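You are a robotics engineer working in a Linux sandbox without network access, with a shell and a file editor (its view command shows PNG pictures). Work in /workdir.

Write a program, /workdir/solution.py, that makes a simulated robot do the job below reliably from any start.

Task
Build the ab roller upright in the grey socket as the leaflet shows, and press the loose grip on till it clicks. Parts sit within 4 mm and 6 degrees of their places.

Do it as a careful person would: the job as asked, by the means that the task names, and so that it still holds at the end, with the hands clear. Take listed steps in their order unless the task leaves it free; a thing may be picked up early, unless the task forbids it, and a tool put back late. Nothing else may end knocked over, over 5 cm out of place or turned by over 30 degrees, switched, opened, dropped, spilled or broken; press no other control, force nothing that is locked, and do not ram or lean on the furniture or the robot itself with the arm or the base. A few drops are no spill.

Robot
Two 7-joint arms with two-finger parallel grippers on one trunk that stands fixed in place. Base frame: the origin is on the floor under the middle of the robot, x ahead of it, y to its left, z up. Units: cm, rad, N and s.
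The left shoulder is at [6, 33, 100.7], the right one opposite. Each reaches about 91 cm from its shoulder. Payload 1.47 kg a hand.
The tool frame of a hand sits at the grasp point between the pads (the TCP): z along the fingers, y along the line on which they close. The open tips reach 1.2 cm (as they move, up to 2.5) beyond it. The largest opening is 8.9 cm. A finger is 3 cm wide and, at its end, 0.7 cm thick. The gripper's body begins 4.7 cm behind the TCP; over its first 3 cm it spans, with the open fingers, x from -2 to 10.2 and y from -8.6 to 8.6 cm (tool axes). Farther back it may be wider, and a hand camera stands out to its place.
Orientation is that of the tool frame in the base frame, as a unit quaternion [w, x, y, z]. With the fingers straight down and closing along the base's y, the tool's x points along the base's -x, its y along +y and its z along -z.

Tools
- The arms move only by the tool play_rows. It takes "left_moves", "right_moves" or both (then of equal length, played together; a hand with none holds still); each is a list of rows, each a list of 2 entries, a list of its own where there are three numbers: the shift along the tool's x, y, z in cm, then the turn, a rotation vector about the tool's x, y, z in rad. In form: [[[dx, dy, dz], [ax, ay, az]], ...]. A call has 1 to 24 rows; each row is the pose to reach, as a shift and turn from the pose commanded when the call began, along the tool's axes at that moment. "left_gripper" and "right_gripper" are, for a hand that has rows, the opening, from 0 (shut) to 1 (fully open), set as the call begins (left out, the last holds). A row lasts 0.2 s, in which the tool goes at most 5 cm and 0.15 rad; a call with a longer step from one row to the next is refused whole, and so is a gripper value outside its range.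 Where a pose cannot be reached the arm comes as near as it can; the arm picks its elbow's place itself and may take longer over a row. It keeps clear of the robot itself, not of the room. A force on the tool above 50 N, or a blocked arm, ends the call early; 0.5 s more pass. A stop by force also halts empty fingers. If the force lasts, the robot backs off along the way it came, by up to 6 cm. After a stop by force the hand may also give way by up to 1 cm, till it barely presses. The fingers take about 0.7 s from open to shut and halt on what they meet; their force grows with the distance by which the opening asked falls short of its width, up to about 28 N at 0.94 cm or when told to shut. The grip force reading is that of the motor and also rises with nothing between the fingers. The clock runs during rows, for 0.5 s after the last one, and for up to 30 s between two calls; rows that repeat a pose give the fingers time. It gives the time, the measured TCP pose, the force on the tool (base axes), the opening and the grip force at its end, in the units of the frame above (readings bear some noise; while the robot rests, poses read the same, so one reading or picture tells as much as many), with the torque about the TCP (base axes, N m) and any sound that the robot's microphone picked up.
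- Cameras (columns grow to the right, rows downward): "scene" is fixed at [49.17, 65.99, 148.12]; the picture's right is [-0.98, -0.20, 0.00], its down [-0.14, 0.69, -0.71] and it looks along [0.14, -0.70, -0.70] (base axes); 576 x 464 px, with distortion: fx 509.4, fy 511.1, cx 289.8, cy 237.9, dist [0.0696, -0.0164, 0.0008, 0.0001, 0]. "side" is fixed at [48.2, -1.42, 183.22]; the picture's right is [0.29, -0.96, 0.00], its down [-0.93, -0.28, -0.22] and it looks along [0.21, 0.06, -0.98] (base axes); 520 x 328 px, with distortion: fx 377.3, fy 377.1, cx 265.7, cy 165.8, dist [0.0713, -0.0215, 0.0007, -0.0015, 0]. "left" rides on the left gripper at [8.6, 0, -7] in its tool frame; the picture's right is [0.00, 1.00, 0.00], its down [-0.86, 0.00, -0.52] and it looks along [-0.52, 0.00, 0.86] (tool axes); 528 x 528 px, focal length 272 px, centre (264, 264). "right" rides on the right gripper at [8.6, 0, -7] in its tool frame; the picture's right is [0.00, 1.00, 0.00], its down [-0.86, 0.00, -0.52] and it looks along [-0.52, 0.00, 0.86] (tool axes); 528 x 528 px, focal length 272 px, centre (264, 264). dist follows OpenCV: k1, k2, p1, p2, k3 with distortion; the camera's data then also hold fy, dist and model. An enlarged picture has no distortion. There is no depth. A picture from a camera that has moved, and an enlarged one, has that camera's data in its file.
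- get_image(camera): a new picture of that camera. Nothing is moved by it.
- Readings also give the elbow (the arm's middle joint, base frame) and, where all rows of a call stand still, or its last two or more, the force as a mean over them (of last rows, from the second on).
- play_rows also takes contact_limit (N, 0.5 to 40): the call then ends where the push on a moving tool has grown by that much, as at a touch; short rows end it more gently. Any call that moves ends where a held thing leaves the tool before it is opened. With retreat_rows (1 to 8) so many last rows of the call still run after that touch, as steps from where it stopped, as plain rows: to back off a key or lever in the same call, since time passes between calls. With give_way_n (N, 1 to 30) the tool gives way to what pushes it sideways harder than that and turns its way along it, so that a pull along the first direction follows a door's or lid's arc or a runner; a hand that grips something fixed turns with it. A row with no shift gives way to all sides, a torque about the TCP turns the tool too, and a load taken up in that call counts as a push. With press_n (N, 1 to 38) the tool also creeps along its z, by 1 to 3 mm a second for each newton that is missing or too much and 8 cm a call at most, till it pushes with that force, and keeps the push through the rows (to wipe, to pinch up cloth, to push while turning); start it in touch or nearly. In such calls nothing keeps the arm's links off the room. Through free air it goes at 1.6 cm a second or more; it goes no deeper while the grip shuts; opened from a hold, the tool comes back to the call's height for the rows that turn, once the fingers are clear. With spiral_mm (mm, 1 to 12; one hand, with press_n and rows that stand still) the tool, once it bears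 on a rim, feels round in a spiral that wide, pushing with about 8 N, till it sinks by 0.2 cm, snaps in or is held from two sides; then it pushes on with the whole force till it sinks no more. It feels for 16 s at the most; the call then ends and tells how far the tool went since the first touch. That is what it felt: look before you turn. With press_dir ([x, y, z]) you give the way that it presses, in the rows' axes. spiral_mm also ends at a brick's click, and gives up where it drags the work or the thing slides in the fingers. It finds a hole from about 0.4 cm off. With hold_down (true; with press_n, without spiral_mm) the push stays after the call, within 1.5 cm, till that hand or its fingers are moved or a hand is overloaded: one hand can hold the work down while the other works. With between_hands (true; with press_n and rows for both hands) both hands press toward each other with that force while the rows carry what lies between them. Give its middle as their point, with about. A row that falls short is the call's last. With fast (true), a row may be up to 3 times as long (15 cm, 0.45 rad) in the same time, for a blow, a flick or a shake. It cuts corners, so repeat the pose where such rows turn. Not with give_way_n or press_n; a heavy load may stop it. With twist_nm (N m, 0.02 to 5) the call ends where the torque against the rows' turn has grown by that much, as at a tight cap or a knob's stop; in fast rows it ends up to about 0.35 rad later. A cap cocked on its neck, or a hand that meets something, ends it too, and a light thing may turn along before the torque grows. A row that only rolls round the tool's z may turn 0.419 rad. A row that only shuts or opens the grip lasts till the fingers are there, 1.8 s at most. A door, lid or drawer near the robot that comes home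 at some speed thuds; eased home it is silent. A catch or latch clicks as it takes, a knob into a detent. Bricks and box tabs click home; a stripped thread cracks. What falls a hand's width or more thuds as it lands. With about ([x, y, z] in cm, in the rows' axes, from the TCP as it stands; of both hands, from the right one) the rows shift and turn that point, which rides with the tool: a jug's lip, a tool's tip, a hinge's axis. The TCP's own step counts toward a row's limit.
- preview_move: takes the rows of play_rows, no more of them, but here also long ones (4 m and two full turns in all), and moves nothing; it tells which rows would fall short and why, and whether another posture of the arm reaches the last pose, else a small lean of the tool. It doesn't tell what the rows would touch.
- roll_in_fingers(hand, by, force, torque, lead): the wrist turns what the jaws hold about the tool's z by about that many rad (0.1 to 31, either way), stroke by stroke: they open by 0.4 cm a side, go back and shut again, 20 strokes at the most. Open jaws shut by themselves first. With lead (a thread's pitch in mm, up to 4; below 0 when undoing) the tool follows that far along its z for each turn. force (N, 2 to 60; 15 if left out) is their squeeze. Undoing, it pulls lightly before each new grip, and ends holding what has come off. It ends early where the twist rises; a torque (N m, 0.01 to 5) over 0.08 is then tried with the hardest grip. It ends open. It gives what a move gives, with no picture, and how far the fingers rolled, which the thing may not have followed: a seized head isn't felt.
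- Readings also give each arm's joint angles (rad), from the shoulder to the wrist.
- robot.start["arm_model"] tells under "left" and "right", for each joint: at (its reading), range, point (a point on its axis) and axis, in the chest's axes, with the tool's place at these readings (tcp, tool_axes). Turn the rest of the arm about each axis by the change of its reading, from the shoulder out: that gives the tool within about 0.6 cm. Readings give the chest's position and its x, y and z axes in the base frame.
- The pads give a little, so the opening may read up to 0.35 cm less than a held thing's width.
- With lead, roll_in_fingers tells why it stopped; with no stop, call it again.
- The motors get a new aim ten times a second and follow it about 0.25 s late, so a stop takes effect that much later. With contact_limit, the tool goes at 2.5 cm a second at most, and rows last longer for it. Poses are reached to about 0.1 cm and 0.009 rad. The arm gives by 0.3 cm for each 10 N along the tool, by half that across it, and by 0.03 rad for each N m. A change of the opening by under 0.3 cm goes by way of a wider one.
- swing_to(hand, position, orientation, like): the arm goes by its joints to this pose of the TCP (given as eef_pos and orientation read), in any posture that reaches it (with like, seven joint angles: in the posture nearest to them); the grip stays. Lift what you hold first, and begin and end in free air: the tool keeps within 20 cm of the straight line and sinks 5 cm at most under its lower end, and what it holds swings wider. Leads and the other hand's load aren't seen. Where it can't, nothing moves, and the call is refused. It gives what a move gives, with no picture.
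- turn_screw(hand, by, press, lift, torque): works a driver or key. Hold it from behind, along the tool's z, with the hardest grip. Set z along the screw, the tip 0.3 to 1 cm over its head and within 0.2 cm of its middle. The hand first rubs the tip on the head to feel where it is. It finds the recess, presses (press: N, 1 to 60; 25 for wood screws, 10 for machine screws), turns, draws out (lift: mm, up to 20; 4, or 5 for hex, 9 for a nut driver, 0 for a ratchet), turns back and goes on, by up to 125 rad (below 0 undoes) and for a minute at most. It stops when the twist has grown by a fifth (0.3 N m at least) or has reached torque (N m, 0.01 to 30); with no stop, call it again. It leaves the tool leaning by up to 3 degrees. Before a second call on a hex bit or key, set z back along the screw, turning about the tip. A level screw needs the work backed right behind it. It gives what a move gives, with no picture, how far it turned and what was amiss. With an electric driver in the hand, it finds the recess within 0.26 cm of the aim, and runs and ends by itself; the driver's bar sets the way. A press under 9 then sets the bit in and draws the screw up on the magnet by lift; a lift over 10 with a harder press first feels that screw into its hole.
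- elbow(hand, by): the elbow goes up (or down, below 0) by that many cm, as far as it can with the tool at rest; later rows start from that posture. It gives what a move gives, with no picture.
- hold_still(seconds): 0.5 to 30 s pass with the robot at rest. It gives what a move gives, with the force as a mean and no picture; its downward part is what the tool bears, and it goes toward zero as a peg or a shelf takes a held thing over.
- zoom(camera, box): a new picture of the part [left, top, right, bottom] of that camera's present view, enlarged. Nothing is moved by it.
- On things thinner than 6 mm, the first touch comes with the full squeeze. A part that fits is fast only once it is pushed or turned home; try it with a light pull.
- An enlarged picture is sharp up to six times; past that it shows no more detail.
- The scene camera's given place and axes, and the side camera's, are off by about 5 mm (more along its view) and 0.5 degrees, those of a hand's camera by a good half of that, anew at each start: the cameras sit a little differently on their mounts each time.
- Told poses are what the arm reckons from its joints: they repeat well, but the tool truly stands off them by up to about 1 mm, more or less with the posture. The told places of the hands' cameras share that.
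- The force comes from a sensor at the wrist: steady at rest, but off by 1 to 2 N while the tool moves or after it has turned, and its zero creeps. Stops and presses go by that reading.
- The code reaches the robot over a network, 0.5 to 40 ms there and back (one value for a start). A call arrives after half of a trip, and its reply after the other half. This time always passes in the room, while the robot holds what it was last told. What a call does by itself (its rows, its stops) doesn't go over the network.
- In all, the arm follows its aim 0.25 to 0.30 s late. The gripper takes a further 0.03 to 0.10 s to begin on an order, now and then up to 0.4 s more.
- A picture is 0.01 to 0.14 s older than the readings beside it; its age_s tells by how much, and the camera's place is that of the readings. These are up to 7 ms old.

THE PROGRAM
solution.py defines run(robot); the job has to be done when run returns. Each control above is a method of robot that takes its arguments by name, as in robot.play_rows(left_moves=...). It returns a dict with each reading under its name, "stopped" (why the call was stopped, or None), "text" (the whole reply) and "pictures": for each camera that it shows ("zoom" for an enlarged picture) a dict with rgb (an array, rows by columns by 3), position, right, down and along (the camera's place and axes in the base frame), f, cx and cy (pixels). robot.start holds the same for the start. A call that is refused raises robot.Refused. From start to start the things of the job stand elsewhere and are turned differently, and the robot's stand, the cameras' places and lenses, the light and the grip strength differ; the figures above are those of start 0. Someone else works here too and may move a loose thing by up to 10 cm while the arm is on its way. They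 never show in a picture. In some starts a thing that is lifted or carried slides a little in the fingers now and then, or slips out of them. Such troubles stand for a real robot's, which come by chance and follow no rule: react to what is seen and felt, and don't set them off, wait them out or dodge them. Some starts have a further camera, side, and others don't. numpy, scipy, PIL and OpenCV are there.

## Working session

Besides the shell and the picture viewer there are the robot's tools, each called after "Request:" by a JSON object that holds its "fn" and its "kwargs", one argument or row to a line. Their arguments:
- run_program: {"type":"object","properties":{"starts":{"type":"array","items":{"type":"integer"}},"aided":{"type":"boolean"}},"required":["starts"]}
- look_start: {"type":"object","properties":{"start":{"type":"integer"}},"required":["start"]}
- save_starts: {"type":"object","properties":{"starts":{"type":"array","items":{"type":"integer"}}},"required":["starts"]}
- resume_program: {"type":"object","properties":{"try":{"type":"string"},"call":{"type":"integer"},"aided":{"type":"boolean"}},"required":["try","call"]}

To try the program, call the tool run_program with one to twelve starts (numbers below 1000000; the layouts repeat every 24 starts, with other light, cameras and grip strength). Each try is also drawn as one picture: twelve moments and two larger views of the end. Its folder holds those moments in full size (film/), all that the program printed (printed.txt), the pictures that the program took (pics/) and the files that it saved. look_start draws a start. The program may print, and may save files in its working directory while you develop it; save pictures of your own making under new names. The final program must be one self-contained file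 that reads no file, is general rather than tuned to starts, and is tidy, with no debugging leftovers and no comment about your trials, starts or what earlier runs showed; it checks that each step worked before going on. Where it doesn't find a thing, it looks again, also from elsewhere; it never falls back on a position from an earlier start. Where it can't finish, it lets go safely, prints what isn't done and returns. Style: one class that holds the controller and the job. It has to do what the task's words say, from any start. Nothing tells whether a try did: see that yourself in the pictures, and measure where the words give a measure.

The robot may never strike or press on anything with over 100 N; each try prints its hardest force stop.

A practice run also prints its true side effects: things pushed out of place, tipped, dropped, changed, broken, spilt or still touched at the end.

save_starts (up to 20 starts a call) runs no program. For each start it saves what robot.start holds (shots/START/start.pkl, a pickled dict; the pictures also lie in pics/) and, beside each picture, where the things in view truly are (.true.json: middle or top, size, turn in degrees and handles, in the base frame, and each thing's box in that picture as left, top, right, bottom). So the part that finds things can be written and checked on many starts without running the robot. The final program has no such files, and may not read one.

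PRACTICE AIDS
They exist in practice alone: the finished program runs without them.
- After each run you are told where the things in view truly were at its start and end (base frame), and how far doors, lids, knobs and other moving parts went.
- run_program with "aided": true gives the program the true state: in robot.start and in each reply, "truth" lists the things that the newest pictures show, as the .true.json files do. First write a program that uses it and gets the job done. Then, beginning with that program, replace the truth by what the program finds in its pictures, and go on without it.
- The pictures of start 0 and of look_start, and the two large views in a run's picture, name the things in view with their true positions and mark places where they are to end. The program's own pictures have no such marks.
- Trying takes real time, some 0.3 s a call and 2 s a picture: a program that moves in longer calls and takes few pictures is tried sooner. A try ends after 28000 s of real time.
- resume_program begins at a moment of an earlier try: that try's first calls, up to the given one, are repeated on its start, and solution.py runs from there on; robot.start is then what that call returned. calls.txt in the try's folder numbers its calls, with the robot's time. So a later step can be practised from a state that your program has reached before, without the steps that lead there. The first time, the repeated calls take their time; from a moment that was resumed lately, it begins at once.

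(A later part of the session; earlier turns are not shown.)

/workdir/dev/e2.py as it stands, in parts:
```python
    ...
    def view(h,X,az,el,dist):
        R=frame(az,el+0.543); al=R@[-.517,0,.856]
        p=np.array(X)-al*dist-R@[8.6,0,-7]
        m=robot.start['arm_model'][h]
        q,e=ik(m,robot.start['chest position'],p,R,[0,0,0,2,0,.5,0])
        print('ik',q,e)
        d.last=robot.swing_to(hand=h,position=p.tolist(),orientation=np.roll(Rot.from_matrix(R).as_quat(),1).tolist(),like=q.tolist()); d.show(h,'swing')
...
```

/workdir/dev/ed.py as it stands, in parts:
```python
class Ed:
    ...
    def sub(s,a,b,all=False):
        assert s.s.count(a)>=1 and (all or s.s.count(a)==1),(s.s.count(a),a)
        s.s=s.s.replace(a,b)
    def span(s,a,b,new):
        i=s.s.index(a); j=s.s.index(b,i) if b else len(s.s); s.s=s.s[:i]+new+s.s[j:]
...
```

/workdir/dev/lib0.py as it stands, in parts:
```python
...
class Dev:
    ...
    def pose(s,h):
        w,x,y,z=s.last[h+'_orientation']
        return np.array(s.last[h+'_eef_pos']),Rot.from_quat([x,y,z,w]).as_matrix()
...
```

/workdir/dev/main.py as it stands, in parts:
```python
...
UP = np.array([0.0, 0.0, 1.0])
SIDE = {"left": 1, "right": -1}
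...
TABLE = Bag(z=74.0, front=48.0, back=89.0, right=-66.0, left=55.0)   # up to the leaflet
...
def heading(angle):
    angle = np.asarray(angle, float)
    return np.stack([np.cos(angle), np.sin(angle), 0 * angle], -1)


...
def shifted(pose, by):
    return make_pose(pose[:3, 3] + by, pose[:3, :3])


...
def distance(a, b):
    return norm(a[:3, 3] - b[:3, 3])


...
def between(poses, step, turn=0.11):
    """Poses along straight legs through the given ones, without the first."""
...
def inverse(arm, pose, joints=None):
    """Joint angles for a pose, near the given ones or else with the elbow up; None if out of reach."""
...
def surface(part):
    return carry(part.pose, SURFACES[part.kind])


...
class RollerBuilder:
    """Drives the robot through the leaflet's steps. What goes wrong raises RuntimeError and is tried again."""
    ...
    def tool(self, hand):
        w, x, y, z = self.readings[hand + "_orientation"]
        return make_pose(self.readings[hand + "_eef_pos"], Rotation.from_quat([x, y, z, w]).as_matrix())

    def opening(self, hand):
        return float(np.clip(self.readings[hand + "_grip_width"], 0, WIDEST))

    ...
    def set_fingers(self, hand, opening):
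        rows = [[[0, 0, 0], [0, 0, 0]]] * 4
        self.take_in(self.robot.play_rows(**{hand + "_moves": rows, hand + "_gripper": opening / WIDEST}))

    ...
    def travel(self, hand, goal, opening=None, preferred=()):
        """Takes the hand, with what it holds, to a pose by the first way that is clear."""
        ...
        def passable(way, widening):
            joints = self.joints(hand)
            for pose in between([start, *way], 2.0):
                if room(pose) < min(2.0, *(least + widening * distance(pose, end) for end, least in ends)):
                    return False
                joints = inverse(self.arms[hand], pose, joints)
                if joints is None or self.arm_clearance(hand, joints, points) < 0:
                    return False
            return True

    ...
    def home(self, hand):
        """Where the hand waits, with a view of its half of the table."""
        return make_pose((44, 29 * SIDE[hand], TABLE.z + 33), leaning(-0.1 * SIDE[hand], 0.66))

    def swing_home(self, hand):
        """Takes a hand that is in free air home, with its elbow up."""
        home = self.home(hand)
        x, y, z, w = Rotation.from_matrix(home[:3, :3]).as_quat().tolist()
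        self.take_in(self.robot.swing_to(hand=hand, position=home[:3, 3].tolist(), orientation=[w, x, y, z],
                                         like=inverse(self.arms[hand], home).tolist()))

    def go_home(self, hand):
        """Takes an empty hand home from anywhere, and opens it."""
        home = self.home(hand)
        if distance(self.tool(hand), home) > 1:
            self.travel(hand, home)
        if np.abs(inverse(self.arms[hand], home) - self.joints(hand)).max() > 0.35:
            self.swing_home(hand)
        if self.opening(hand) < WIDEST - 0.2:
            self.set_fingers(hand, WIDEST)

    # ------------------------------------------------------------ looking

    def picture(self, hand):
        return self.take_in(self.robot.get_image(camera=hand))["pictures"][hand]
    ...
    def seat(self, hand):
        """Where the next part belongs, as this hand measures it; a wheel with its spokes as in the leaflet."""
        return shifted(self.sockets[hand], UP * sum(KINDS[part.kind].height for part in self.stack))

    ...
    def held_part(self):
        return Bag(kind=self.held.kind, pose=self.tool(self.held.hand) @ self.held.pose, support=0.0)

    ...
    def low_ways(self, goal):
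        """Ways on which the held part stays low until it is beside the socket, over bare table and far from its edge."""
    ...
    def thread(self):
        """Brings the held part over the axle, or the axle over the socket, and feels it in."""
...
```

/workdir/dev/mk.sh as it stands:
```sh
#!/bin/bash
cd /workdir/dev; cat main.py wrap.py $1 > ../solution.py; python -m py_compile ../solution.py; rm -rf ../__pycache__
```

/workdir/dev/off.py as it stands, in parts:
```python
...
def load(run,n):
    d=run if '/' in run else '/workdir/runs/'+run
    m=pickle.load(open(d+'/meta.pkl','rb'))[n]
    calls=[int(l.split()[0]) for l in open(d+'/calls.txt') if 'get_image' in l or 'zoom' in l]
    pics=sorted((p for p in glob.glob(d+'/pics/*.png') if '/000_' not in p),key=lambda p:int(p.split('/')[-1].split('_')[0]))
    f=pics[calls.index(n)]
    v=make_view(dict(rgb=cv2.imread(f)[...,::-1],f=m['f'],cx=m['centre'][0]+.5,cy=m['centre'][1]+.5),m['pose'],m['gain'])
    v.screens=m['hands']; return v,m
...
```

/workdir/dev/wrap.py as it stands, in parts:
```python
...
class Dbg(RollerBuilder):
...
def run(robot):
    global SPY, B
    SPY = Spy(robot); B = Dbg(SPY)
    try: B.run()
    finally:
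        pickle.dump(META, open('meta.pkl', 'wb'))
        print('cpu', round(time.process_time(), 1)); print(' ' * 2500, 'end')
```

```bash
cd /workdir && grep -h "held thing left" runs/0{09,10,11,12}_start*/printed.txt -H | cut -c1-250
```

```text
runs/010_start11/printed.txt:#111 189.9 travel<thread l [73.38, 24.82, 95.21] F [-0.2, -0.1, 3.2] M [0.02, 0.16, 0.0] w 0.0 20.6 IN [-9.7  7.6 17.3] tilt 0 STOP in row 8 (left hand): the held thing left the tool; the comm 
runs/010_start11/printed.txt:RuntimeError: the left hand did not arrive (stopped in row 8 (left hand): the held thing left the tool; the commanded pose is now the measured one)
runs/010_start13/printed.txt:#59 96.8 travel<thread r [52.25, -20.75, 107.11] F [0.0, 0.1, 0.1] M [-0.01, 0.02, -0.02] w 0.0 23.0 IN [-28.   -0.7  16.7] tilt 0 STOP in row 13 (right hand): the held thing left the tool; the co EXTRA {'heard': 'thud, t
runs/010_start13/printed.txt:RuntimeError: the right hand did not arrive (stopped in row 13 (right hand): the held thing left the tool; the commanded pose is now the measured one)
runs/010_start8/printed.txt:#58 94.3 travel<thread r [60.04, -22.04, 97.61] F [0.1, -0.2, 0.2] M [0.02, 0.01, 0.03] w 0.0 20.6 IN [-19.3   0.1  12.7] tilt 0 STOP in row 10 (right hand): the held thing left the tool; the co EXTRA {'heard': 'thud'}
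runs/010_start8/printed.txt:RuntimeError: the right hand did not arrive (stopped in row 10 (right hand): the held thing left the tool; the commanded pose is now the measured one)
runs/010_start9/printed.txt:#59 93.8 travel<thread r [53.04, -12.74, 92.89] F [-0.6, -0.3, -0.1] M [0.0, -0.05, 0.01] w 0.0 17.8 IN [-15.3   0.2  10.2] tilt 0 STOP in row 8 (right hand): the held thing left the tool; the com 
runs/010_start9/printed.txt:RuntimeError: the right hand did not arrive (stopped in row 8 (right hand): the held thing left the tool; the commanded pose is now the measured one)
runs/011_start11/printed.txt:#173 283.9 travel<thread r [69.38, -39.21, 88.76] F [0.3, 0.0, 0.2] M [0.03, 0.01, 0.0] w 0.0 20.8 IN [-8.4 -0.   4.5] tilt 0 STOP in row 3 (right hand): the held thing left the tool; the com 
runs/011_start11/printed.txt:#189 309.5 travel<thread r [69.8, -26.06, 98.09] F [0.0, -0.1, 0.8] M [0.01, 0.03, 0.0] w 0.0 22.8 IN [-17.    5.7   8.1] tilt 0 STOP in row 11 (right hand): the held thing left the tool; the co EXTRA {'heard': 'thud'}
runs/011_start13/printed.txt:#136 230.7 travel<thread r [57.4, -32.76, 109.77] F [-0.2, 0.5, 0.4] M [-0.04, 0.03, -0.06] w 0.0 22.4 IN [-29.9   0.5  18.8] tilt 0 STOP in row 16 (right hand): the held thing left the tool; the co EXTRA {'heard': 'thud'
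runs/011_start3/printed.txt:#114 190.6 travel<thread l [72.38, 13.51, 106.98] F [-0.4, -0.8, 0.5] M [0.11, -0.03, 0.04] w 0.0 17.6 IN [-10.1  19.5  15.5] tilt 0 STOP in row 14 (left hand): the held thing left the tool; the com EXTRA {'heard': 'thud'}
runs/011_start3/printed.txt:#159 265.1 travel<thread r [64.32, -14.14, 108.61] F [0.8, 0.6, -0.3] M [-0.02, 0.04, -0.01] w 0.0 17.5 IN [-14.5  -5.8  18.9] tilt 0 STOP in row 10 (right hand): the held thing left the tool; the co EXTRA {'heard': 'thud'
runs/011_start3/printed.txt:#201 334.4 travel<thread r [58.03, -34.15, 93.09] F [0.0, 1.0, 0.4] M [-0.05, 0.05, -0.1] w 0.0 17.8 IN [-12.8   6.   13.1] tilt 94 STOP in row 8 (right hand): the held thing left the tool; the com 
runs/011_start8/printed.txt:#164 279.5 travel<thread r [53.09, -42.06, 114.12] F [-0.4, 0.6, 0.1] M [-0.04, -0.04, -0.04] w 0.0 20.4 IN [-84.3 -45.   77.5] tilt 72 STOP in row 16 (right hand): the held thing left the tool; the co EXTRA {'heard': 'thu
runs/012_start15/printed.txt:#138 239.4 travel<thread r [61.94, -23.93, 81.6] F [1.0, 1.1, 0.1] M [-0.03, 0.06, -0.08] w 0.0 18.5 IN [-9.7  5.4 -2.4] tilt 0 STOP in row 8 (right hand): the held thing left the tool; the com 
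runs/012_start16/printed.txt:#113 202.3 travel<thread l [70.68, 22.07, 101.37] F [-0.5, -0.1, 1.0] M [-0.01, -0.05, 0.01] w 0.0 22.6 IN [-12.3   7.2  22.8] tilt 0 STOP in row 13 (left hand): the held thing left the tool; the com EXTRA {'heard': 'thud
runs/012_start17/printed.txt:#175 295.8 travel<thread r [65.29, -23.94, 86.35] F [-0.2, 0.5, 0.6] M [0.0, 0.07, -0.02] w 0.0 22.8 IN [-11.3   1.6   1. ] tilt 94 STOP in row 10 (right hand): the held thing left the tool; the co 
runs/012_start8/printed.txt:#55 91.1 travel<thread r [64.2, -16.58, 84.71] F [-0.4, 0.7, 0.0] M [-0.04, -0.04, -0.07] w 0.0 20.3 IN [-10.6   4.1   2.1] tilt 0 STOP in row 7 (right hand): the held thing left the tool; the com 
runs/012_start8/printed.txt:#179 304.8 travel<thread r [60.52, -30.15, 90.48] F [-0.5, 2.0, 0.1] M [-0.1, -0.03, -0.17] w 0.0 21.3 IN [-23.4   9.9  -3.7] tilt 142 STOP in row 9 (right hand): the held thing left the tool; the com 
```

```bash
cd /workdir && cat dev/off.py dev/ed.py dev/sum.py
```

```text
"""offline helpers: load a view of a run"""
import sys,pickle,glob,cv2,numpy as np
sys.path.insert(0,'/workdir/dev')
sys.dont_write_bytecode=True
from main import *
np.set_printoptions(precision=2,suppress=True,linewidth=200)
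def load(run,n):
    d=run if '/' in run else '/workdir/runs/'+run
    m=pickle.load(open(d+'/meta.pkl','rb'))[n]
    calls=[int(l.split()[0]) for l in open(d+'/calls.txt') if 'get_image' in l or 'zoom' in l]
    pics=sorted((p for p in glob.glob(d+'/pics/*.png') if '/000_' not in p),key=lambda p:int(p.split('/')[-1].split('_')[0]))
    f=pics[calls.index(n)]
    v=make_view(dict(rgb=cv2.imread(f)[...,::-1],f=m['f'],cx=m['centre'][0]+.5,cy=m['centre'][1]+.5),m['pose'],m['gain'])
    v.screens=m['hands']; return v,m
def tool(m,h):
    w,x,y,z=m['readings'][h+'_orientation']
    return make_pose(m['readings'][h+'_eef_pos'],Rotation.from_quat([x,y,z,w]).as_matrix())
def draw(v,p,name):
    im=(v.rgb.clip(0,1)*255).astype(np.uint8)[...,::-1].copy()
    for q in (p if isinstance(p,list) else [p]):
        pts=carry(q.pose,outline(q.kind,carry(inv(q.pose),v.eye))[0])
        for u in project(v,pts[visible(v,pts)]): cv2.circle(im,tuple(np.round(u).astype(int).tolist()),1,(0,255,0),-1)
    cv2.imwrite(name,im)

import re
def fits(pat,who,kind):
    for d in sorted(glob.glob('/workdir/runs/'+pat)):
        seen=set()
        for l in open(d+'/printed.txt'):
            m=re.match(rf'   fit {who} {kind} pic (\d+)',l)
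            if m and m[1] not in seen: seen.add(m[1]); yield d,int(m[1])
def truth(m,kind,c):
    return min((t for t in m['truth'] if t['name'].endswith(kind)),key=lambda t:norm(c-t['centre']))
class Ed:
    def __init__(s,p='/workdir/dev/main.py'): s.p=p; s.s=open(p).read()
    def sub(s,a,b,all=False):
        assert s.s.count(a)>=1 and (all or s.s.count(a)==1),(s.s.count(a),a)
        s.s=s.s.replace(a,b)
    def span(s,a,b,new):
        i=s.s.index(a); j=s.s.index(b,i) if b else len(s.s); s.s=s.s[:i]+new+s.s[j:]
    def __enter__(s): return s
    def __exit__(s,t,*a):
        if t is None: open(s.p,'w').write(s.s)
import sys,re,glob,numpy as np
for d in sorted(sum((glob.glob(f'/workdir/runs/{a}*') for a in sys.argv[1:]),[]),key=lambda p:(p.split('_')[0],int(re.sub(r'\D','',p.split('_')[1])))):
    out=[];cur=None;last=None
    for l in open(d+'/printed.txt'):
        if l.startswith('====='): cur=l.split()[1];last=None
        m=re.search(r'IN \[(.*?)\] tilt (\d+)',l)
        if m:
            v=np.array(m[1].split(),float)
            if last is not None and .35<np.abs(v-last).max()<2.3 and 'set_fingers' not in l and 'left the' not in l: out.append(f'{l.split()[0]} {cur} slid {(v-last).round(1)} tilt {m[2]} in {l.split()[2]}')
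            last=v
        elif l.startswith('#') and 'set_fingers' in l: last=None
        if 'left the' in l: out.append(f"{l.split()[0]} {cur} SLIP at {l[l.index('['):l.index(']')+1]}")
        elif 'STOP' in l and ' lower' not in l and ' press' not in l: out.append(f"{l.split()[0]} {cur} {l.split()[2].split('<')[0]} {l[l.index('STOP'):][:52].strip()}")
        m=re.search(r"'heard': '(.*?)'",l)
        if m and 'left the' not in l and not (m[1]=='snap' and cur=='grip'): out.append(f'{l.split()[0]} {cur} heard {m[1]}')
        if l.startswith(('!!','Runtime','Not done','Done','Trouble')) and not (out and 'SLIP' in out[-1] and 'not in the fingers' in l) or 'Error' in l: out.append(l.strip()[:110].replace(': the roller stands in its socket, and the grip has clicked.',''))
    print(d.split('/')[-1],'|',' | '.join(out[:14]))
```

```bash
cd /workdir && PYTHONPATH=dev python -B - <<'EOF'
from ed import Ed
with Ed() as e:
    e.span('    def low_ways(self, goal):','    def thread(self):','''    def low_ways(self, goal):
        """Ways that take the held part away from the table's edge, and keep it low until it is by the socket."""
        held, part, start = self.held, self.held_part(), self.tool(self.held.hand)
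        radius = 8 if held.kind == "wheel" else 2
        around = 15 if any(other.kind == "wheel" for other in self.stack) else 10
        spots = held.seat[:3, 3] + (around + radius) * heading(np.arange(24) * np.pi / 12)
        others = np.concatenate([surface(other) for other in self.loose] + [[held.seat[:3, 3]]])
        crowding = (radius + 4 - cKDTree(others * LEVEL).query(spots * LEVEL)[0]).clip(0)
        centre, inside = surface(part).mean(0), (TABLE.front + TABLE.back) / 2
        costs = norm((spots - centre) * LEVEL, axis=1) + 1.5 * np.abs(spots[:, 0] - inside) + 6 * crowding
        for rise, spot, share in product((0, 3, 8), spots[costs.argsort()[:4]], (0.7, 0)):
            inward = np.array([share * max(inside - centre[0], 0), 0, rise])
            yield [shifted(start, inward), shifted(start, (spot - centre) * LEVEL + rise * UP),
                   shifted(goal, spot - held.seat[:3, 3]), goal]

''')
    e.sub('''UP = np.array([0.0, 0.0, 1.0])
''','''UP = np.array([0.0, 0.0, 1.0])
LEVEL = 1 - UP
''')
    e.sub('(centre - view.eye) * (1, 1, 0)','(centre - view.eye) * LEVEL')
    e.sub('tool[:3, 2] * (1, 1, 0)','tool[:3, 2] * LEVEL')
EOF
cat > dev/fault.py <<'EOF'

# ======================= development fault injection =======================
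FAULT_STEPS = [0, 1, 2, 3, 4, 5]
FAULT_PHASE = 'travel'
FAULT_N = 2
class Faulty:
    def __init__(s, robot):
        s.r = robot; s.start = robot.start; s.Refused = robot.Refused
        s.rng = np.random.default_rng(int(robot.start['pictures']['left']['rgb'].sum()))
        s.todo = {int(i): s.rng.uniform(0, 1) for i in s.rng.choice(FAULT_STEPS, FAULT_N, replace=False)}
        print('FAULTS', s.todo)
    def __getattr__(s, name): return getattr(s.r, name)
_move = RollerBuilder.move
def move(s, hand, *poses, step=2.5, opening=None, limit=None):
    who = sys._getframe(1).f_code.co_name; n = len(s.stack)
    if s.held and s.held.hand == hand and n in FAULTY.todo and who == FAULT_PHASE:
        path = between([s.tool(hand), *poses], step)
        k = max(1, int(FAULTY.todo.pop(n) * len(path)))
        stopped = _move(s, hand, *path[:k], step=step * 1.05, limit=limit)
        if stopped: return stopped
        print('!! FAULT', s.held.kind, 'at', s.held_part().pose[:3, 3].round(1))
        s.set_fingers(hand, s.opening(hand) + 1.2); s.set_fingers(hand, 0)
        return 'stopped in row 1: injected'
    return _move(s, hand, *poses, step=step, opening=opening, limit=limit)
Dbg.move = move
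_run = run
def run(robot):
    global FAULTY
    FAULTY = Faulty(robot); _run(FAULTY)
EOF
dev/mk.sh fault.py
```

```text
(no output)
```

Request:
{"fn": "run_program", "kwargs": {
  "starts": [20,21,22,23,24,25,26,28],
  "aided": true
}}

```text
start 20: the program ran to its end; ended at 397 s after 226 calls; force stops 0; side effects: none; picture: runs/013_start20/film.png
truly, at the start (base frame, cm): roller axle middle [55.7, 16.4, 77.5], turned 13.0 degrees; spacer ring middle [52.9, -9.8, 74.5], turned -65.0 degrees; roller wheel middle [73.5, 10.1, 75.5], turned -174.0 degrees; roller wheel middle [71.7, -23.4, 75.5], turned -12.0 degrees; spacer ring middle [54.2, -25.5, 74.5], turned -59.0 degrees; roller grip middle [74.3, -40.4, 79.2], turned -85.0 degrees; axle rest middle [55.3, 18.4, 75.7], turned -77.0 degrees
truly, at the end (base frame, cm): roller axle middle [71.0, -5.9, 88.5], turned -26.0 degrees; spacer ring middle [71.1, -6.0, 86.5], turned -69.0 degrees; roller wheel middle [71.1, -5.9, 91.5], turned -162.0 degrees; roller wheel middle [71.0, -6.0, 88.5], turned 54.0 degrees; spacer ring middle [71.1, -6.0, 93.5], turned -46.0 degrees; roller grip middle [71.0, -5.9, 99.3], turned -72.0 degrees; axle rest middle [55.3, 18.4, 75.7], turned -76.0 degrees
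                                                                                                                                                                                                                                                                                                                                                                                                                                                                                                                                                                                                                                                                                                                                                                                                                                                                                                                                                                                                                                                                                                                                                                                                                                                                                                                                                                                                                                                                                                                                                                                                                                                                                                                                                                                                                                                                                                                                                                                                                                                                                                                                                                                                                                                                                                                                                                                                                                                                                                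                                                                                                end

start 21: the program ran to its end; ended at 393 s after 228 calls; force stops 0; side effects: none; picture: runs/013_start21/film.png
truly, at the start (base frame, cm): roller axle middle [55.2, 12.8, 77.5], turned 9.0 degrees; spacer ring middle [59.6, -18.3, 74.5], turned -46.0 degrees; roller wheel middle [75.5, 24.1, 75.5], turned -119.0 degrees; roller wheel middle [75.7, -23.3, 75.5], turned -27.0 degrees; spacer ring middle [60.0, -28.9, 74.5], turned -7.0 degrees; roller grip middle [58.2, -42.1, 79.2], turned -117.0 degrees; axle rest middle [54.9, 14.8, 75.7], turned -81.0 degrees
truly, at the end (base frame, cm): roller axle middle [71.0, -6.0, 88.5], turned -20.0 degrees; spacer ring middle [71.0, -6.0, 86.5], turned -48.0 degrees; roller wheel middle [71.0, -6.0, 91.5], turned -162.0 degrees; roller wheel middle [71.0, -6.0, 88.5], turned -19.0 degrees; spacer ring middle [71.0, -6.0, 93.5], turned 2.0 degrees; roller grip middle [71.0, -6.0, 99.3], turned -82.0 degrees; axle rest middle [54.8, 14.7, 75.7], turned -82.0 degrees
                                                                                                                                                                                                                                                                                                                                                                                                                                                                                                                                                                                                                                                                                                                                                                                                                                                                                                                                                                                                                                                                                                                                                                                                                                                                               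                                                                                                                                                                                                                                                                                                                                                                                                                                                                                                                                                                                                                                                                                                                                                                                                                                                                                                                                                                                                                                                                                                                                                                                                                                                                                                                 end

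start 22: the program ran to its end; ended at 408 s after 229 calls; force stops 0; side effects: none; picture: runs/013_start22/film.png
truly, at the start (base frame, cm): roller axle middle [53.1, 13.7, 77.5], turned 2.0 degrees; spacer ring middle [52.6, -13.5, 74.5], turned -52.0 degrees; roller wheel middle [69.8, 11.4, 75.5], turned 178.0 degrees; roller wheel middle [74.1, -21.9, 75.5], turned -50.0 degrees; spacer ring middle [55.8, -21.3, 74.5], turned -25.0 degrees; roller grip middle [70.0, -38.1, 79.2], turned -109.0 degrees; axle rest middle [53.0, 15.7, 75.7], turned -88.0 degrees
truly, at the end (base frame, cm): roller axle middle [71.0, -5.9, 88.5], turned -28.0 degrees; spacer ring middle [71.0, -6.0, 86.5], turned -53.0 degrees; roller wheel middle [71.0, -6.0, 91.5], turned -162.0 degrees; roller wheel middle [71.0, -6.0, 88.5], turned -19.0 degrees; spacer ring middle [71.0, -6.0, 93.5], turned 54.0 degrees; roller grip middle [71.0, -5.9, 99.3], turned -81.0 degrees; axle rest middle [53.0, 15.7, 75.7], turned -88.0 degrees
                                                                                                                                                                                                                                                                                                                                                                                                                                                                                                                                                                                                                                                                                                                                                                                                                                                                                                                                                                                                                                                                                                                                                                                                                                                                                                                                                                                   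                                                                                                                                                                                                                                                                                                                                                                                                                                                                                                                                                                                                                                                                                                                                                                                                                                                                                                                                                                                                                                                                                                                                                                                                             end

start 23: the program ran to its end; ended at 384 s after 217 calls; force stops 0; side effects: none; picture: runs/013_start23/film.png
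truly, at the start (base frame, cm): roller axle middle [59.1, 13.5, 77.5], turned 9.0 degrees; spacer ring middle [57.0, -19.7, 74.5], turned -30.0 degrees; roller wheel middle [76.9, 25.4, 75.5], turned -143.0 degrees; roller wheel middle [77.9, -31.9, 75.5], turned -66.0 degrees; spacer ring middle [61.9, -29.7, 74.5], turned -43.0 degrees; roller grip middle [54.5, -37.5, 79.2], turned -93.0 degrees; axle rest middle [58.8, 15.6, 75.7], turned -81.0 degrees
truly, at the end (base frame, cm): roller axle middle [71.0, -6.0, 88.5], turned -58.0 degrees; spacer ring middle [71.1, -6.0, 86.5], turned -23.0 degrees; roller wheel middle [71.0, -6.1, 91.5], turned -162.0 degrees; roller wheel middle [71.0, -6.0, 88.5], turned -18.0 degrees; spacer ring middle [71.1, -6.0, 93.5], turned -22.0 degrees; roller grip middle [71.0, -6.0, 99.3], turned -65.0 degrees; axle rest middle [59.0, 15.6, 75.7], turned -82.0 degrees
                                                                                                                                                                                                                                                                                                                                                                                                                                                                                                                                                                                                                                                                                                                                                                                                                                                                                                                                                                                                                                                                                                                                                                                                                                                                                                                                                                                                                                                                                                                              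                                                                                                                                                                                                                                                                                                                                                                                                                                                                                                                                                                                                                                                                                                                                                                                                                                                                                                                                                                                                                                                                  end

start 24: the program ran to its end; ended at 498 s after 287 calls; force stops 0; side effects: none; picture: runs/013_start24/film.png
truly, at the start (base frame, cm): roller axle middle [55.4, 19.6, 77.5], turned 2.0 degrees; spacer ring middle [56.7, -18.0, 74.5], turned -51.0 degrees; roller wheel middle [73.7, 14.3, 75.5], turned -157.0 degrees; roller wheel middle [75.7, -24.6, 75.5], turned -41.0 degrees; spacer ring middle [54.3, -25.4, 74.5], turned -73.0 degrees; roller grip middle [54.2, -41.6, 79.2], turned -93.0 degrees; axle rest middle [55.4, 21.6, 75.7], turned -88.0 degrees
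truly, at the end (base frame, cm): roller axle middle [71.0, -6.0, 88.5], turned 26.0 degrees; spacer ring middle [71.0, -6.0, 86.5], turned -44.0 degrees; roller wheel middle [71.0, -6.0, 91.5], turned -162.0 degrees; roller wheel middle [71.0, -6.0, 88.5], turned -19.0 degrees; spacer ring middle [71.0, -6.0, 93.5], turned -49.0 degrees; roller grip middle [71.0, -6.0, 99.3], turned 104.0 degrees; axle rest middle [55.3, 21.6, 75.7], turned -88.0 degrees
                                                                                                                                                                                                                                                                                                                                                                                                                                                                                                                                                                                                                                                                                                                                                                                                                                                                                                                                                                                                                                                                                                                                                                                                                                                                                                                                                                                                                                                                                                                                                                                                                                                                                                                                                                                                                                                                                                                                                                                                                  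                                                                                                                                                                                                                                                                                                                                                                                                                                                                                                                                                                              end

start 25: the program ran to its end; ended at 418 s after 228 calls; force stops 0; side effects: none; picture: runs/013_start25/film.png
truly, at the start (base frame, cm): roller axle middle [54.4, 20.5, 77.5], turned -13.0 degrees; spacer ring middle [62.2, -10.2, 74.5], turned -34.0 degrees; roller wheel middle [75.3, 25.6, 75.5], turned -161.0 degrees; roller wheel middle [72.9, -27.5, 75.5], turned -5.0 degrees; spacer ring middle [57.5, -30.2, 74.5], turned -62.0 degrees; roller grip middle [54.2, -42.6, 79.2], turned -71.0 degrees; axle rest middle [54.9, 22.4, 75.7], turned -103.0 degrees
truly, at the end (base frame, cm): roller axle middle [71.0, -6.0, 88.5], turned -152.0 degrees; spacer ring middle [71.0, -6.0, 86.5], turned -32.0 degrees; roller wheel middle [71.0, -6.0, 91.5], turned -162.0 degrees; roller wheel middle [71.0, -6.0, 88.5], turned -18.0 degrees; spacer ring middle [71.0, -6.0, 93.5], turned -52.0 degrees; roller grip middle [71.0, -6.0, 99.3], turned -40.0 degrees; axle rest middle [54.6, 22.5, 75.7], turned -103.0 degrees
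                                                                                                                                                                                                                                                                                                                                                                                                                                                                                                                                                                                                                                                                                                                                                                                                                                                                                                                                                                                                                                                                                                                                                                                                                                                                                                                                                                                                                                                                                                                                                                                                                                                                                                                                                                                                                                                                                                                                                                                                                                                                                                                                                                                                                                                                                                                                                                                                                                                                                                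                                                                                                end

start 26: the program ran to its end; ended at 109 s after 61 calls; force stops 0; side effects: none; picture: runs/013_start26/film.png
truly, at the start (base frame, cm): roller axle middle [57.6, 25.0, 77.5], turned -10.0 degrees; spacer ring middle [61.7, -9.2, 74.5], turned -94.0 degrees; roller wheel middle [75.3, 24.3, 75.5], turned -148.0 degrees; roller wheel middle [75.9, -32.9, 75.5], turned -11.0 degrees; spacer ring middle [61.0, -19.7, 74.5], turned -9.0 degrees; roller grip middle [62.3, -40.4, 79.2], turned -87.0 degrees; axle rest middle [58.0, 27.0, 75.7], turned -100.0 degrees
truly, at the end (base frame, cm): roller axle middle [71.0, -6.1, 88.5], turned -26.0 degrees; spacer ring middle [67.4, -17.8, 74.5], turned -89.0 degrees; roller wheel middle [75.3, 24.3, 75.5], turned -148.0 degrees; roller wheel middle [75.9, -32.9, 75.5], turned -11.0 degrees; spacer ring middle [61.0, -19.7, 74.5], turned -9.0 degrees; roller grip middle [62.3, -40.4, 79.2], turned -87.0 degrees; axle rest middle [58.0, 27.0, 75.7], turned -100.0 degrees; leaflet middle [100.6, -8.6, 87.3], turned -93.0 degrees
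                                                                                                                                                                                                                                                                                                                                                                                                                                                                                                                                                                                                                                                                                                                                                                                                                                                                                                                                                                                                                                                                                                                                                                                                                                                                                                                                                                                                                                                                                                                                                                                                                                                                                                                                                                                                                                                                                                                                                                                                                                                                                                                                                                                                                                                                                                                                                                                                                                                                                                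                                                                                                end

start 28: the program ran to its end; ended at 397 s after 230 calls; force stops 0; side effects: none; picture: runs/013_start28/film.png
truly, at the start (base frame, cm): roller axle middle [54.9, 13.3, 77.5], turned 8.0 degrees; spacer ring middle [54.2, -21.5, 74.5], turned -53.0 degrees; roller wheel middle [74.6, 17.1, 75.5], turned -114.0 degrees; roller wheel middle [75.9, -26.4, 75.5], turned -23.0 degrees; spacer ring middle [54.7, -30.8, 74.5], turned -42.0 degrees; roller grip middle [58.0, -37.9, 79.2], turned -84.0 degrees; axle rest middle [54.7, 15.3, 75.7], turned -82.0 degrees
truly, at the end (base frame, cm): roller axle middle [71.0, -6.0, 88.5], turned -28.0 degrees; spacer ring middle [71.0, -6.0, 86.5], turned -47.0 degrees; roller wheel middle [71.0, -6.0, 91.5], turned -90.0 degrees; roller wheel middle [71.0, -6.0, 88.5], turned -18.0 degrees; spacer ring middle [71.1, -6.0, 93.5], turned -23.0 degrees; roller grip middle [71.0, -6.0, 99.3], turned -69.0 degrees; axle rest middle [54.7, 15.3, 75.7], turned -82.0 degrees
                                                                                                                                                                                                                                                                                                                                                                                                                                                                                                                                                                                                                                                                                                                                                                                                                                                                                                                                                                                                                                                                                                                                                                                                                                                                              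                                                                                                                                                                                                                                                                                                                                                                                                                                                                                                                                                                                                                                                                                                                                                                                                                                                                                                                                                                                                                                                                                                                                                                                                                                                                                                                  end
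```

```bash
cd /workdir && python dev/sum.py 013; tail -n 30 runs/013_start26/printed.txt | cut -c1-220
```

```text
013_start20 | Trouble: the wheel is no longer where it was. | !! FAULT wheel at [ 71.  -24.   83.2] | Trouble: the wheel is not in the fingers. | !! FAULT grip at [ 71.2 -23.   80.9] | Trouble: the grip is not in the fingers. | Done
013_start21 | !! FAULT axle at [53.  25.8 92.4] | #30 axle heard thud | Trouble: the axle is not in the fingers. | Trouble: the ring is no longer where it was. | !! FAULT ring at [ 66.2 -27.3  78.9] | Trouble: the ring is not in the fingers. | Done
013_start22 | #36 axle thread STOP in row 9 (left hand): touch; the c | !! FAULT wheel at [70.9 16.8 88.8] | #113 wheel heard thud | Trouble: the wheel is not in the fingers. | Trouble: the ring is no longer where it was. | !! FAULT ring at [ 70.   -9.6 104.5] | #168 ring heard thud, thud | Trouble: the ring is not in the fingers. | Done
013_start23 | !! FAULT axle at [56.8 26.6 86.3] | #30 axle heard thud | Trouble: the axle is not in the fingers. | !! FAULT ring at [ 65.  -29.7  79. ] | Trouble: the ring is not in the fingers. | Done
013_start24 | !! FAULT axle at [60.3 32.9 82.3] | Trouble: the axle is not in the fingers. | #120 wheel SLIP at [74.1, -30.26, 101.42] | #136 wheel SLIP at [72.94, -29.53, 82.27] | !! FAULT grip at [ 65.2 -34.   78.9] | Trouble: the right hand did not arrive (stopped in row 1: injected). | #252 grip put_down STOP in row 3 (right hand): touch; the | Done
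013_start25 | !! FAULT axle at [68.6 25.9 82.3] | Trouble: the axle is not in the fingers. | Trouble: the ring is no longer where it was. | !! FAULT ring at [ 66.7 -22.4 100.6] | #167 ring heard thud | Trouble: the ring is not in the fingers. | Done
013_start26 | !! FAULT ring at [ 68.  -17.7 102.6] | #58 ring heard thud | Trouble: the ring is not in the fingers. | Trouble: the right hand has no clear way. | Trouble: the right hand has no clear way. | Trouble: the right hand has no clear way. | Trouble: the right hand has no clear way. | Trouble: the right hand has no clear way. | Trouble: the right hand has no clear way. | Trouble: the right hand has no clear way. | Trouble: the right hand has no clear way. | Trouble: the right hand has no clear way. | Not done: ring, wheel, wheel, ring, grip not built in.
013_start28 | Trouble: the wheel is no longer where it was. | !! FAULT ring at [ 56.1 -29.7  79.1] | Trouble: the ring is not in the fingers. | !! FAULT grip at [ 66.6 -22.4  83. ] | #195 grip heard thud | Trouble: the grip is not in the fingers. | Done
#55 95.1 set_fingers<take r [60.75, -9.64, 76.55] F [0.0, 0.1, 0.0] M [-0.01, 0.0, 0.0] w 3.77 27.6   
#56 97.1 take r [60.72, -9.64, 81.61] F [0.2, -0.1, 0.0] M [0.0, 0.03, 0.02] w 3.77 28.0 IN [-1.3 -0.1  1.9] tilt 0  
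#57 101.7 travel<thread r [67.05, -18.04, 105.14] F [0.1, -0.1, -0.1] M [0.0, 0.02, 0.02] w 3.77 27.5 IN [-1.3 -0.1  1.9] tilt 0  
!! FAULT ring at [ 68.  -17.7 102.6]
#58 103.3 set_fingers<travel<thread r [67.04, -18.04, 105.15] F [0.1, -0.1, 0.0] M [0.02, 0.01, 0.01] w 4.96 0.1 IN [-26.1   0.1  16.1] tilt 0  EXTRA {'heard': 'thud'}
#59 105.1 set_fingers<travel<thread r [67.04, -18.03, 105.15] F [0.0, -0.1, 0.1] M [0.02, 0.0, 0.01] w 0.0 22.3 IN [-26.1   0.1  16.1] tilt 0  
Trouble: the ring is not in the fingers.
===== ring 1
#60 106.8 set_fingers<let_go<free_hand r [67.04, -18.04, 105.15] F [0.1, 0.0, 0.1] M [0.01, 0.02, 0.0] w 5.12 0.1 IN [-26.1   0.1  16.1] tilt 0  
#61 108.8 let_go<free_hand r [67.0, -18.08, 111.09] F [0.2, 0.0, 0.1] M [-0.01, 0.02, 0.0] w 5.17 0.2   
Trouble: the right hand has no clear way.
===== ring 1
Trouble: the right hand has no clear way.
===== ring 1
Trouble: the right hand has no clear way.
===== ring 1
Trouble: the right hand has no clear way.
===== ring 1
Trouble: the right hand has no clear way.
===== ring 1
Trouble: the right hand has no clear way.
===== ring 1
Trouble: the right hand has no clear way.
===== ring 1
Trouble: the right hand has no clear way.
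===== ring 1
Trouble: the right hand has no clear way.
Not done: ring, wheel, wheel, ring, grip not built in.
cpu 23.5
                                                                                                                                                                                                                            
```

```bash
cd /workdir && cat > solution.py <<'EOF'
def run(robot):
    print({k: v for k, v in robot.start.items() if k.startswith('right')})
EOF
```

```text
(no output)
```

Request:
{"fn": "resume_program", "kwargs": {
  "try": "013_start26",
  "call": 61,
  "aided": true
}}

```text
start 26: the program ran to its end; ended at 109 s after 0 calls; force stops 0; side effects: none; picture: runs/014_start26/film.png
truly, at the start (base frame, cm): roller axle middle [57.6, 25.0, 77.5], turned -10.0 degrees; spacer ring middle [61.7, -9.2, 74.5], turned -94.0 degrees; roller wheel middle [75.3, 24.3, 75.5], turned -148.0 degrees; roller wheel middle [75.9, -32.9, 75.5], turned -11.0 degrees; spacer ring middle [61.0, -19.7, 74.5], turned -9.0 degrees; roller grip middle [62.3, -40.4, 79.2], turned -87.0 degrees; axle rest middle [58.0, 27.0, 75.7], turned -100.0 degrees
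truly, at the end (base frame, cm): roller axle middle [71.0, -6.1, 88.5], turned -26.0 degrees; spacer ring middle [67.4, -17.8, 74.5], turned -89.0 degrees; roller wheel middle [75.3, 24.3, 75.5], turned -148.0 degrees; roller wheel middle [75.9, -32.9, 75.5], turned -11.0 degrees; spacer ring middle [61.0, -19.7, 74.5], turned -9.0 degrees; roller grip middle [62.3, -40.4, 79.2], turned -87.0 degrees; axle rest middle [58.0, 27.0, 75.7], turned -100.0 degrees; leaflet middle [100.6, -8.6, 87.3], turned -93.0 degrees
{'right_eef_pos': [67.0, -18.09, 111.09], 'right_orientation': [-0.097, 0.854, 0.166, 0.483], 'right_ft_force': [0.2, 0.0, 0.1], 'right_moment': [-0.01, 0.02, 0.0], 'right_grip_width': 5.17, 'right_gripper_force': 0.0, 'right_joint angles': [0.19, 0.197, -0.171, 1.627, -2.295, -0.452, 2.189], 'right_elbow': [16.8, -31.79, 128.38], "right joints allow a turn about the tool's z of": [1.047, -5.76]}
```

```bash
cd /workdir && python -B - <<'EOF'
import sys; sys.path.insert(0,'dev')
from off import *
st=pickle.load(open('shots/0/start.pkl','rb'))
print(np.array(st['arm_model']['right']['range']).T)
rows=[]
for d in sorted(glob.glob('runs/01[23]_*')):
    M=pickle.load(open(d+'/meta.pkl','rb'))
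    for n,m in M.items():
        for h in SIDE:
            j=m['readings'][h+'_joint angles']
            if max(abs(j[4]),abs(j[6]))>1.9: rows.append((d[5:],n,h[0],m['held'].kind if m['held'] and m['held'].hand==h else '-',np.array(j),np.array(m['readings'][h+'_eef_pos'])))
print(len(rows))
for r in sorted(rows,key=lambda r:-max(abs(r[4][4]),abs(r[4][6])))[:40:2]: print(*r)
EOF
```

```text
[[-3.05 -2.02 -3.05 -0.05 -3.05 -1.66 -3.05]
 [ 3.05  2.06  3.05  3.16  3.05  3.11  3.05]]
79
012_start17 71 r - [-0.84  0.45  1.22  2.33 -2.94  0.57  2.56] [ 58.82 -11.02  90.62]
013_start24 106 r - [-0.9   0.52  1.27  2.34 -2.9   0.59  2.46] [ 58.82 -11.02  90.5 ]
013_start23 203 r grip [ 0.63  0.43 -0.43  1.28 -2.59 -0.4   2.72] [ 70.61  -6.19 112.04]
012_start18 151 r - [-1.16  0.5   1.56  2.3  -2.71  0.45  2.28] [ 58.76 -11.05  97.45]
012_start16 184 r grip [ 0.56  0.41 -0.34  1.32 -2.58 -0.37  2.66] [ 70.57  -6.36 111.87]
013_start22 215 r grip [ 0.59  0.41 -0.38  1.31 -2.54 -0.39  2.64] [ 70.63  -6.25 111.94]
013_start21 214 r grip [ 0.56  0.41 -0.35  1.31 -2.55 -0.39  2.64] [ 70.49  -6.19 111.89]
012_start15 196 r - [ 1.24 -0.3  -0.89  2.27 -2.63  0.16  2.43] [ 55.94 -12.26 105.75]
013_start23 205 r grip [ 0.55  0.39 -0.31  1.4  -2.55 -0.3   2.62] [ 70.32  -6.13 109.81]
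013_start28 228 r - [ 1.27 -0.3  -0.91  2.26 -2.62  0.15  2.4 ] [ 56.03 -12.19 105.82]
013_start21 216 r grip [ 0.56  0.43 -0.34  1.33 -2.53 -0.37  2.62] [ 70.76  -6.13 109.76]
013_start22 227 r - [ 1.28 -0.31 -0.93  2.27 -2.59  0.16  2.36] [ 56.   -12.17 105.83]
012_start16 186 r grip [ 0.5   0.39 -0.26  1.4  -2.54 -0.3   2.59] [ 70.61  -6.32 109.64]
012_start14 169 r grip [ 0.6   0.42 -0.41  1.31 -2.48 -0.4   2.58] [ 70.45  -6.08 111.85]
013_start20 215 r grip [ 0.6   0.4  -0.39  1.4  -2.47 -0.32  2.56] [ 70.54  -6.27 109.82]
013_start22 217 r grip [ 0.51  0.39 -0.27  1.4  -2.5  -0.31  2.55] [ 70.44  -6.13 109.66]
012_start8 73 r ring [ 0.67  0.45 -0.49  1.39 -2.41 -0.38  2.54] [ 70.2   -6.35 107.22]
012_start16 157 r ring [ 0.64  0.44 -0.46  1.4  -2.42 -0.37  2.54] [ 70.17  -6.54 107.2 ]
012_start9 167 r grip [ 0.58  0.39 -0.36  1.42 -2.46 -0.3   2.53] [ 70.31  -6.25 109.78]
012_start14 142 r ring [ 0.62  0.44 -0.44  1.39 -2.42 -0.38  2.52] [ 70.15  -6.25 107.13]
```

```bash
cd /workdir && PYTHONPATH=dev python -B - <<'EOF'
from ed import Ed
with Ed() as e:
    e.sub('''                joints = inverse(self.arms[hand], pose, joints)
                if joints is None or self.arm_clearance''','''                joints = inverse(self.arms[hand], pose, joints)
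                if joints is None:
                    joints = inverse(self.arms[hand], pose)
                if joints is None or self.arm_clearance''')
    e.sub('''        if distance(self.tool(hand), home) > 1:
            self.travel(hand, home)
        if np.abs''','''        try:
            if distance(self.tool(hand), home) > 1:
                self.travel(hand, home)
        except RuntimeError:
            tool = self.tool(hand)
            self.move(hand, shifted(tool, UP * max(home[2, 3] + 12 - tool[2, 3], 1)), step=0.5, limit=8)
            if self.tool(hand)[2, 3] < home[2, 3] + 8:
                raise
            self.swing_home(hand)
        if np.abs''')
with Ed('dev/fault.py') as e:
    e.sub("FAULT_PHASE = 'travel'","FAULT_PHASES = [('travel', .8, 1), ('lower', 0, 1), ('lower', 0, 1), ('thread', 0, 1)]")
    e.sub("s.rng.uniform(0, 1) for i","(lambda p: (p[0], s.rng.uniform(*p[1:])))(FAULT_PHASES[s.rng.integers(len(FAULT_PHASES))]) for i")
    e.sub("who == FAULT_PHASE","who == FAULTY.todo[n][0]")
    e.sub("FAULTY.todo.pop(n) *","FAULTY.todo.pop(n)[1] *")
EOF
sed -i "s/print(' ' \* 2500, 'end')/print(' ' * 2500, 'end')/" dev/wrap.py; dev/mk.sh fault.py
```

```text
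(no output)
```

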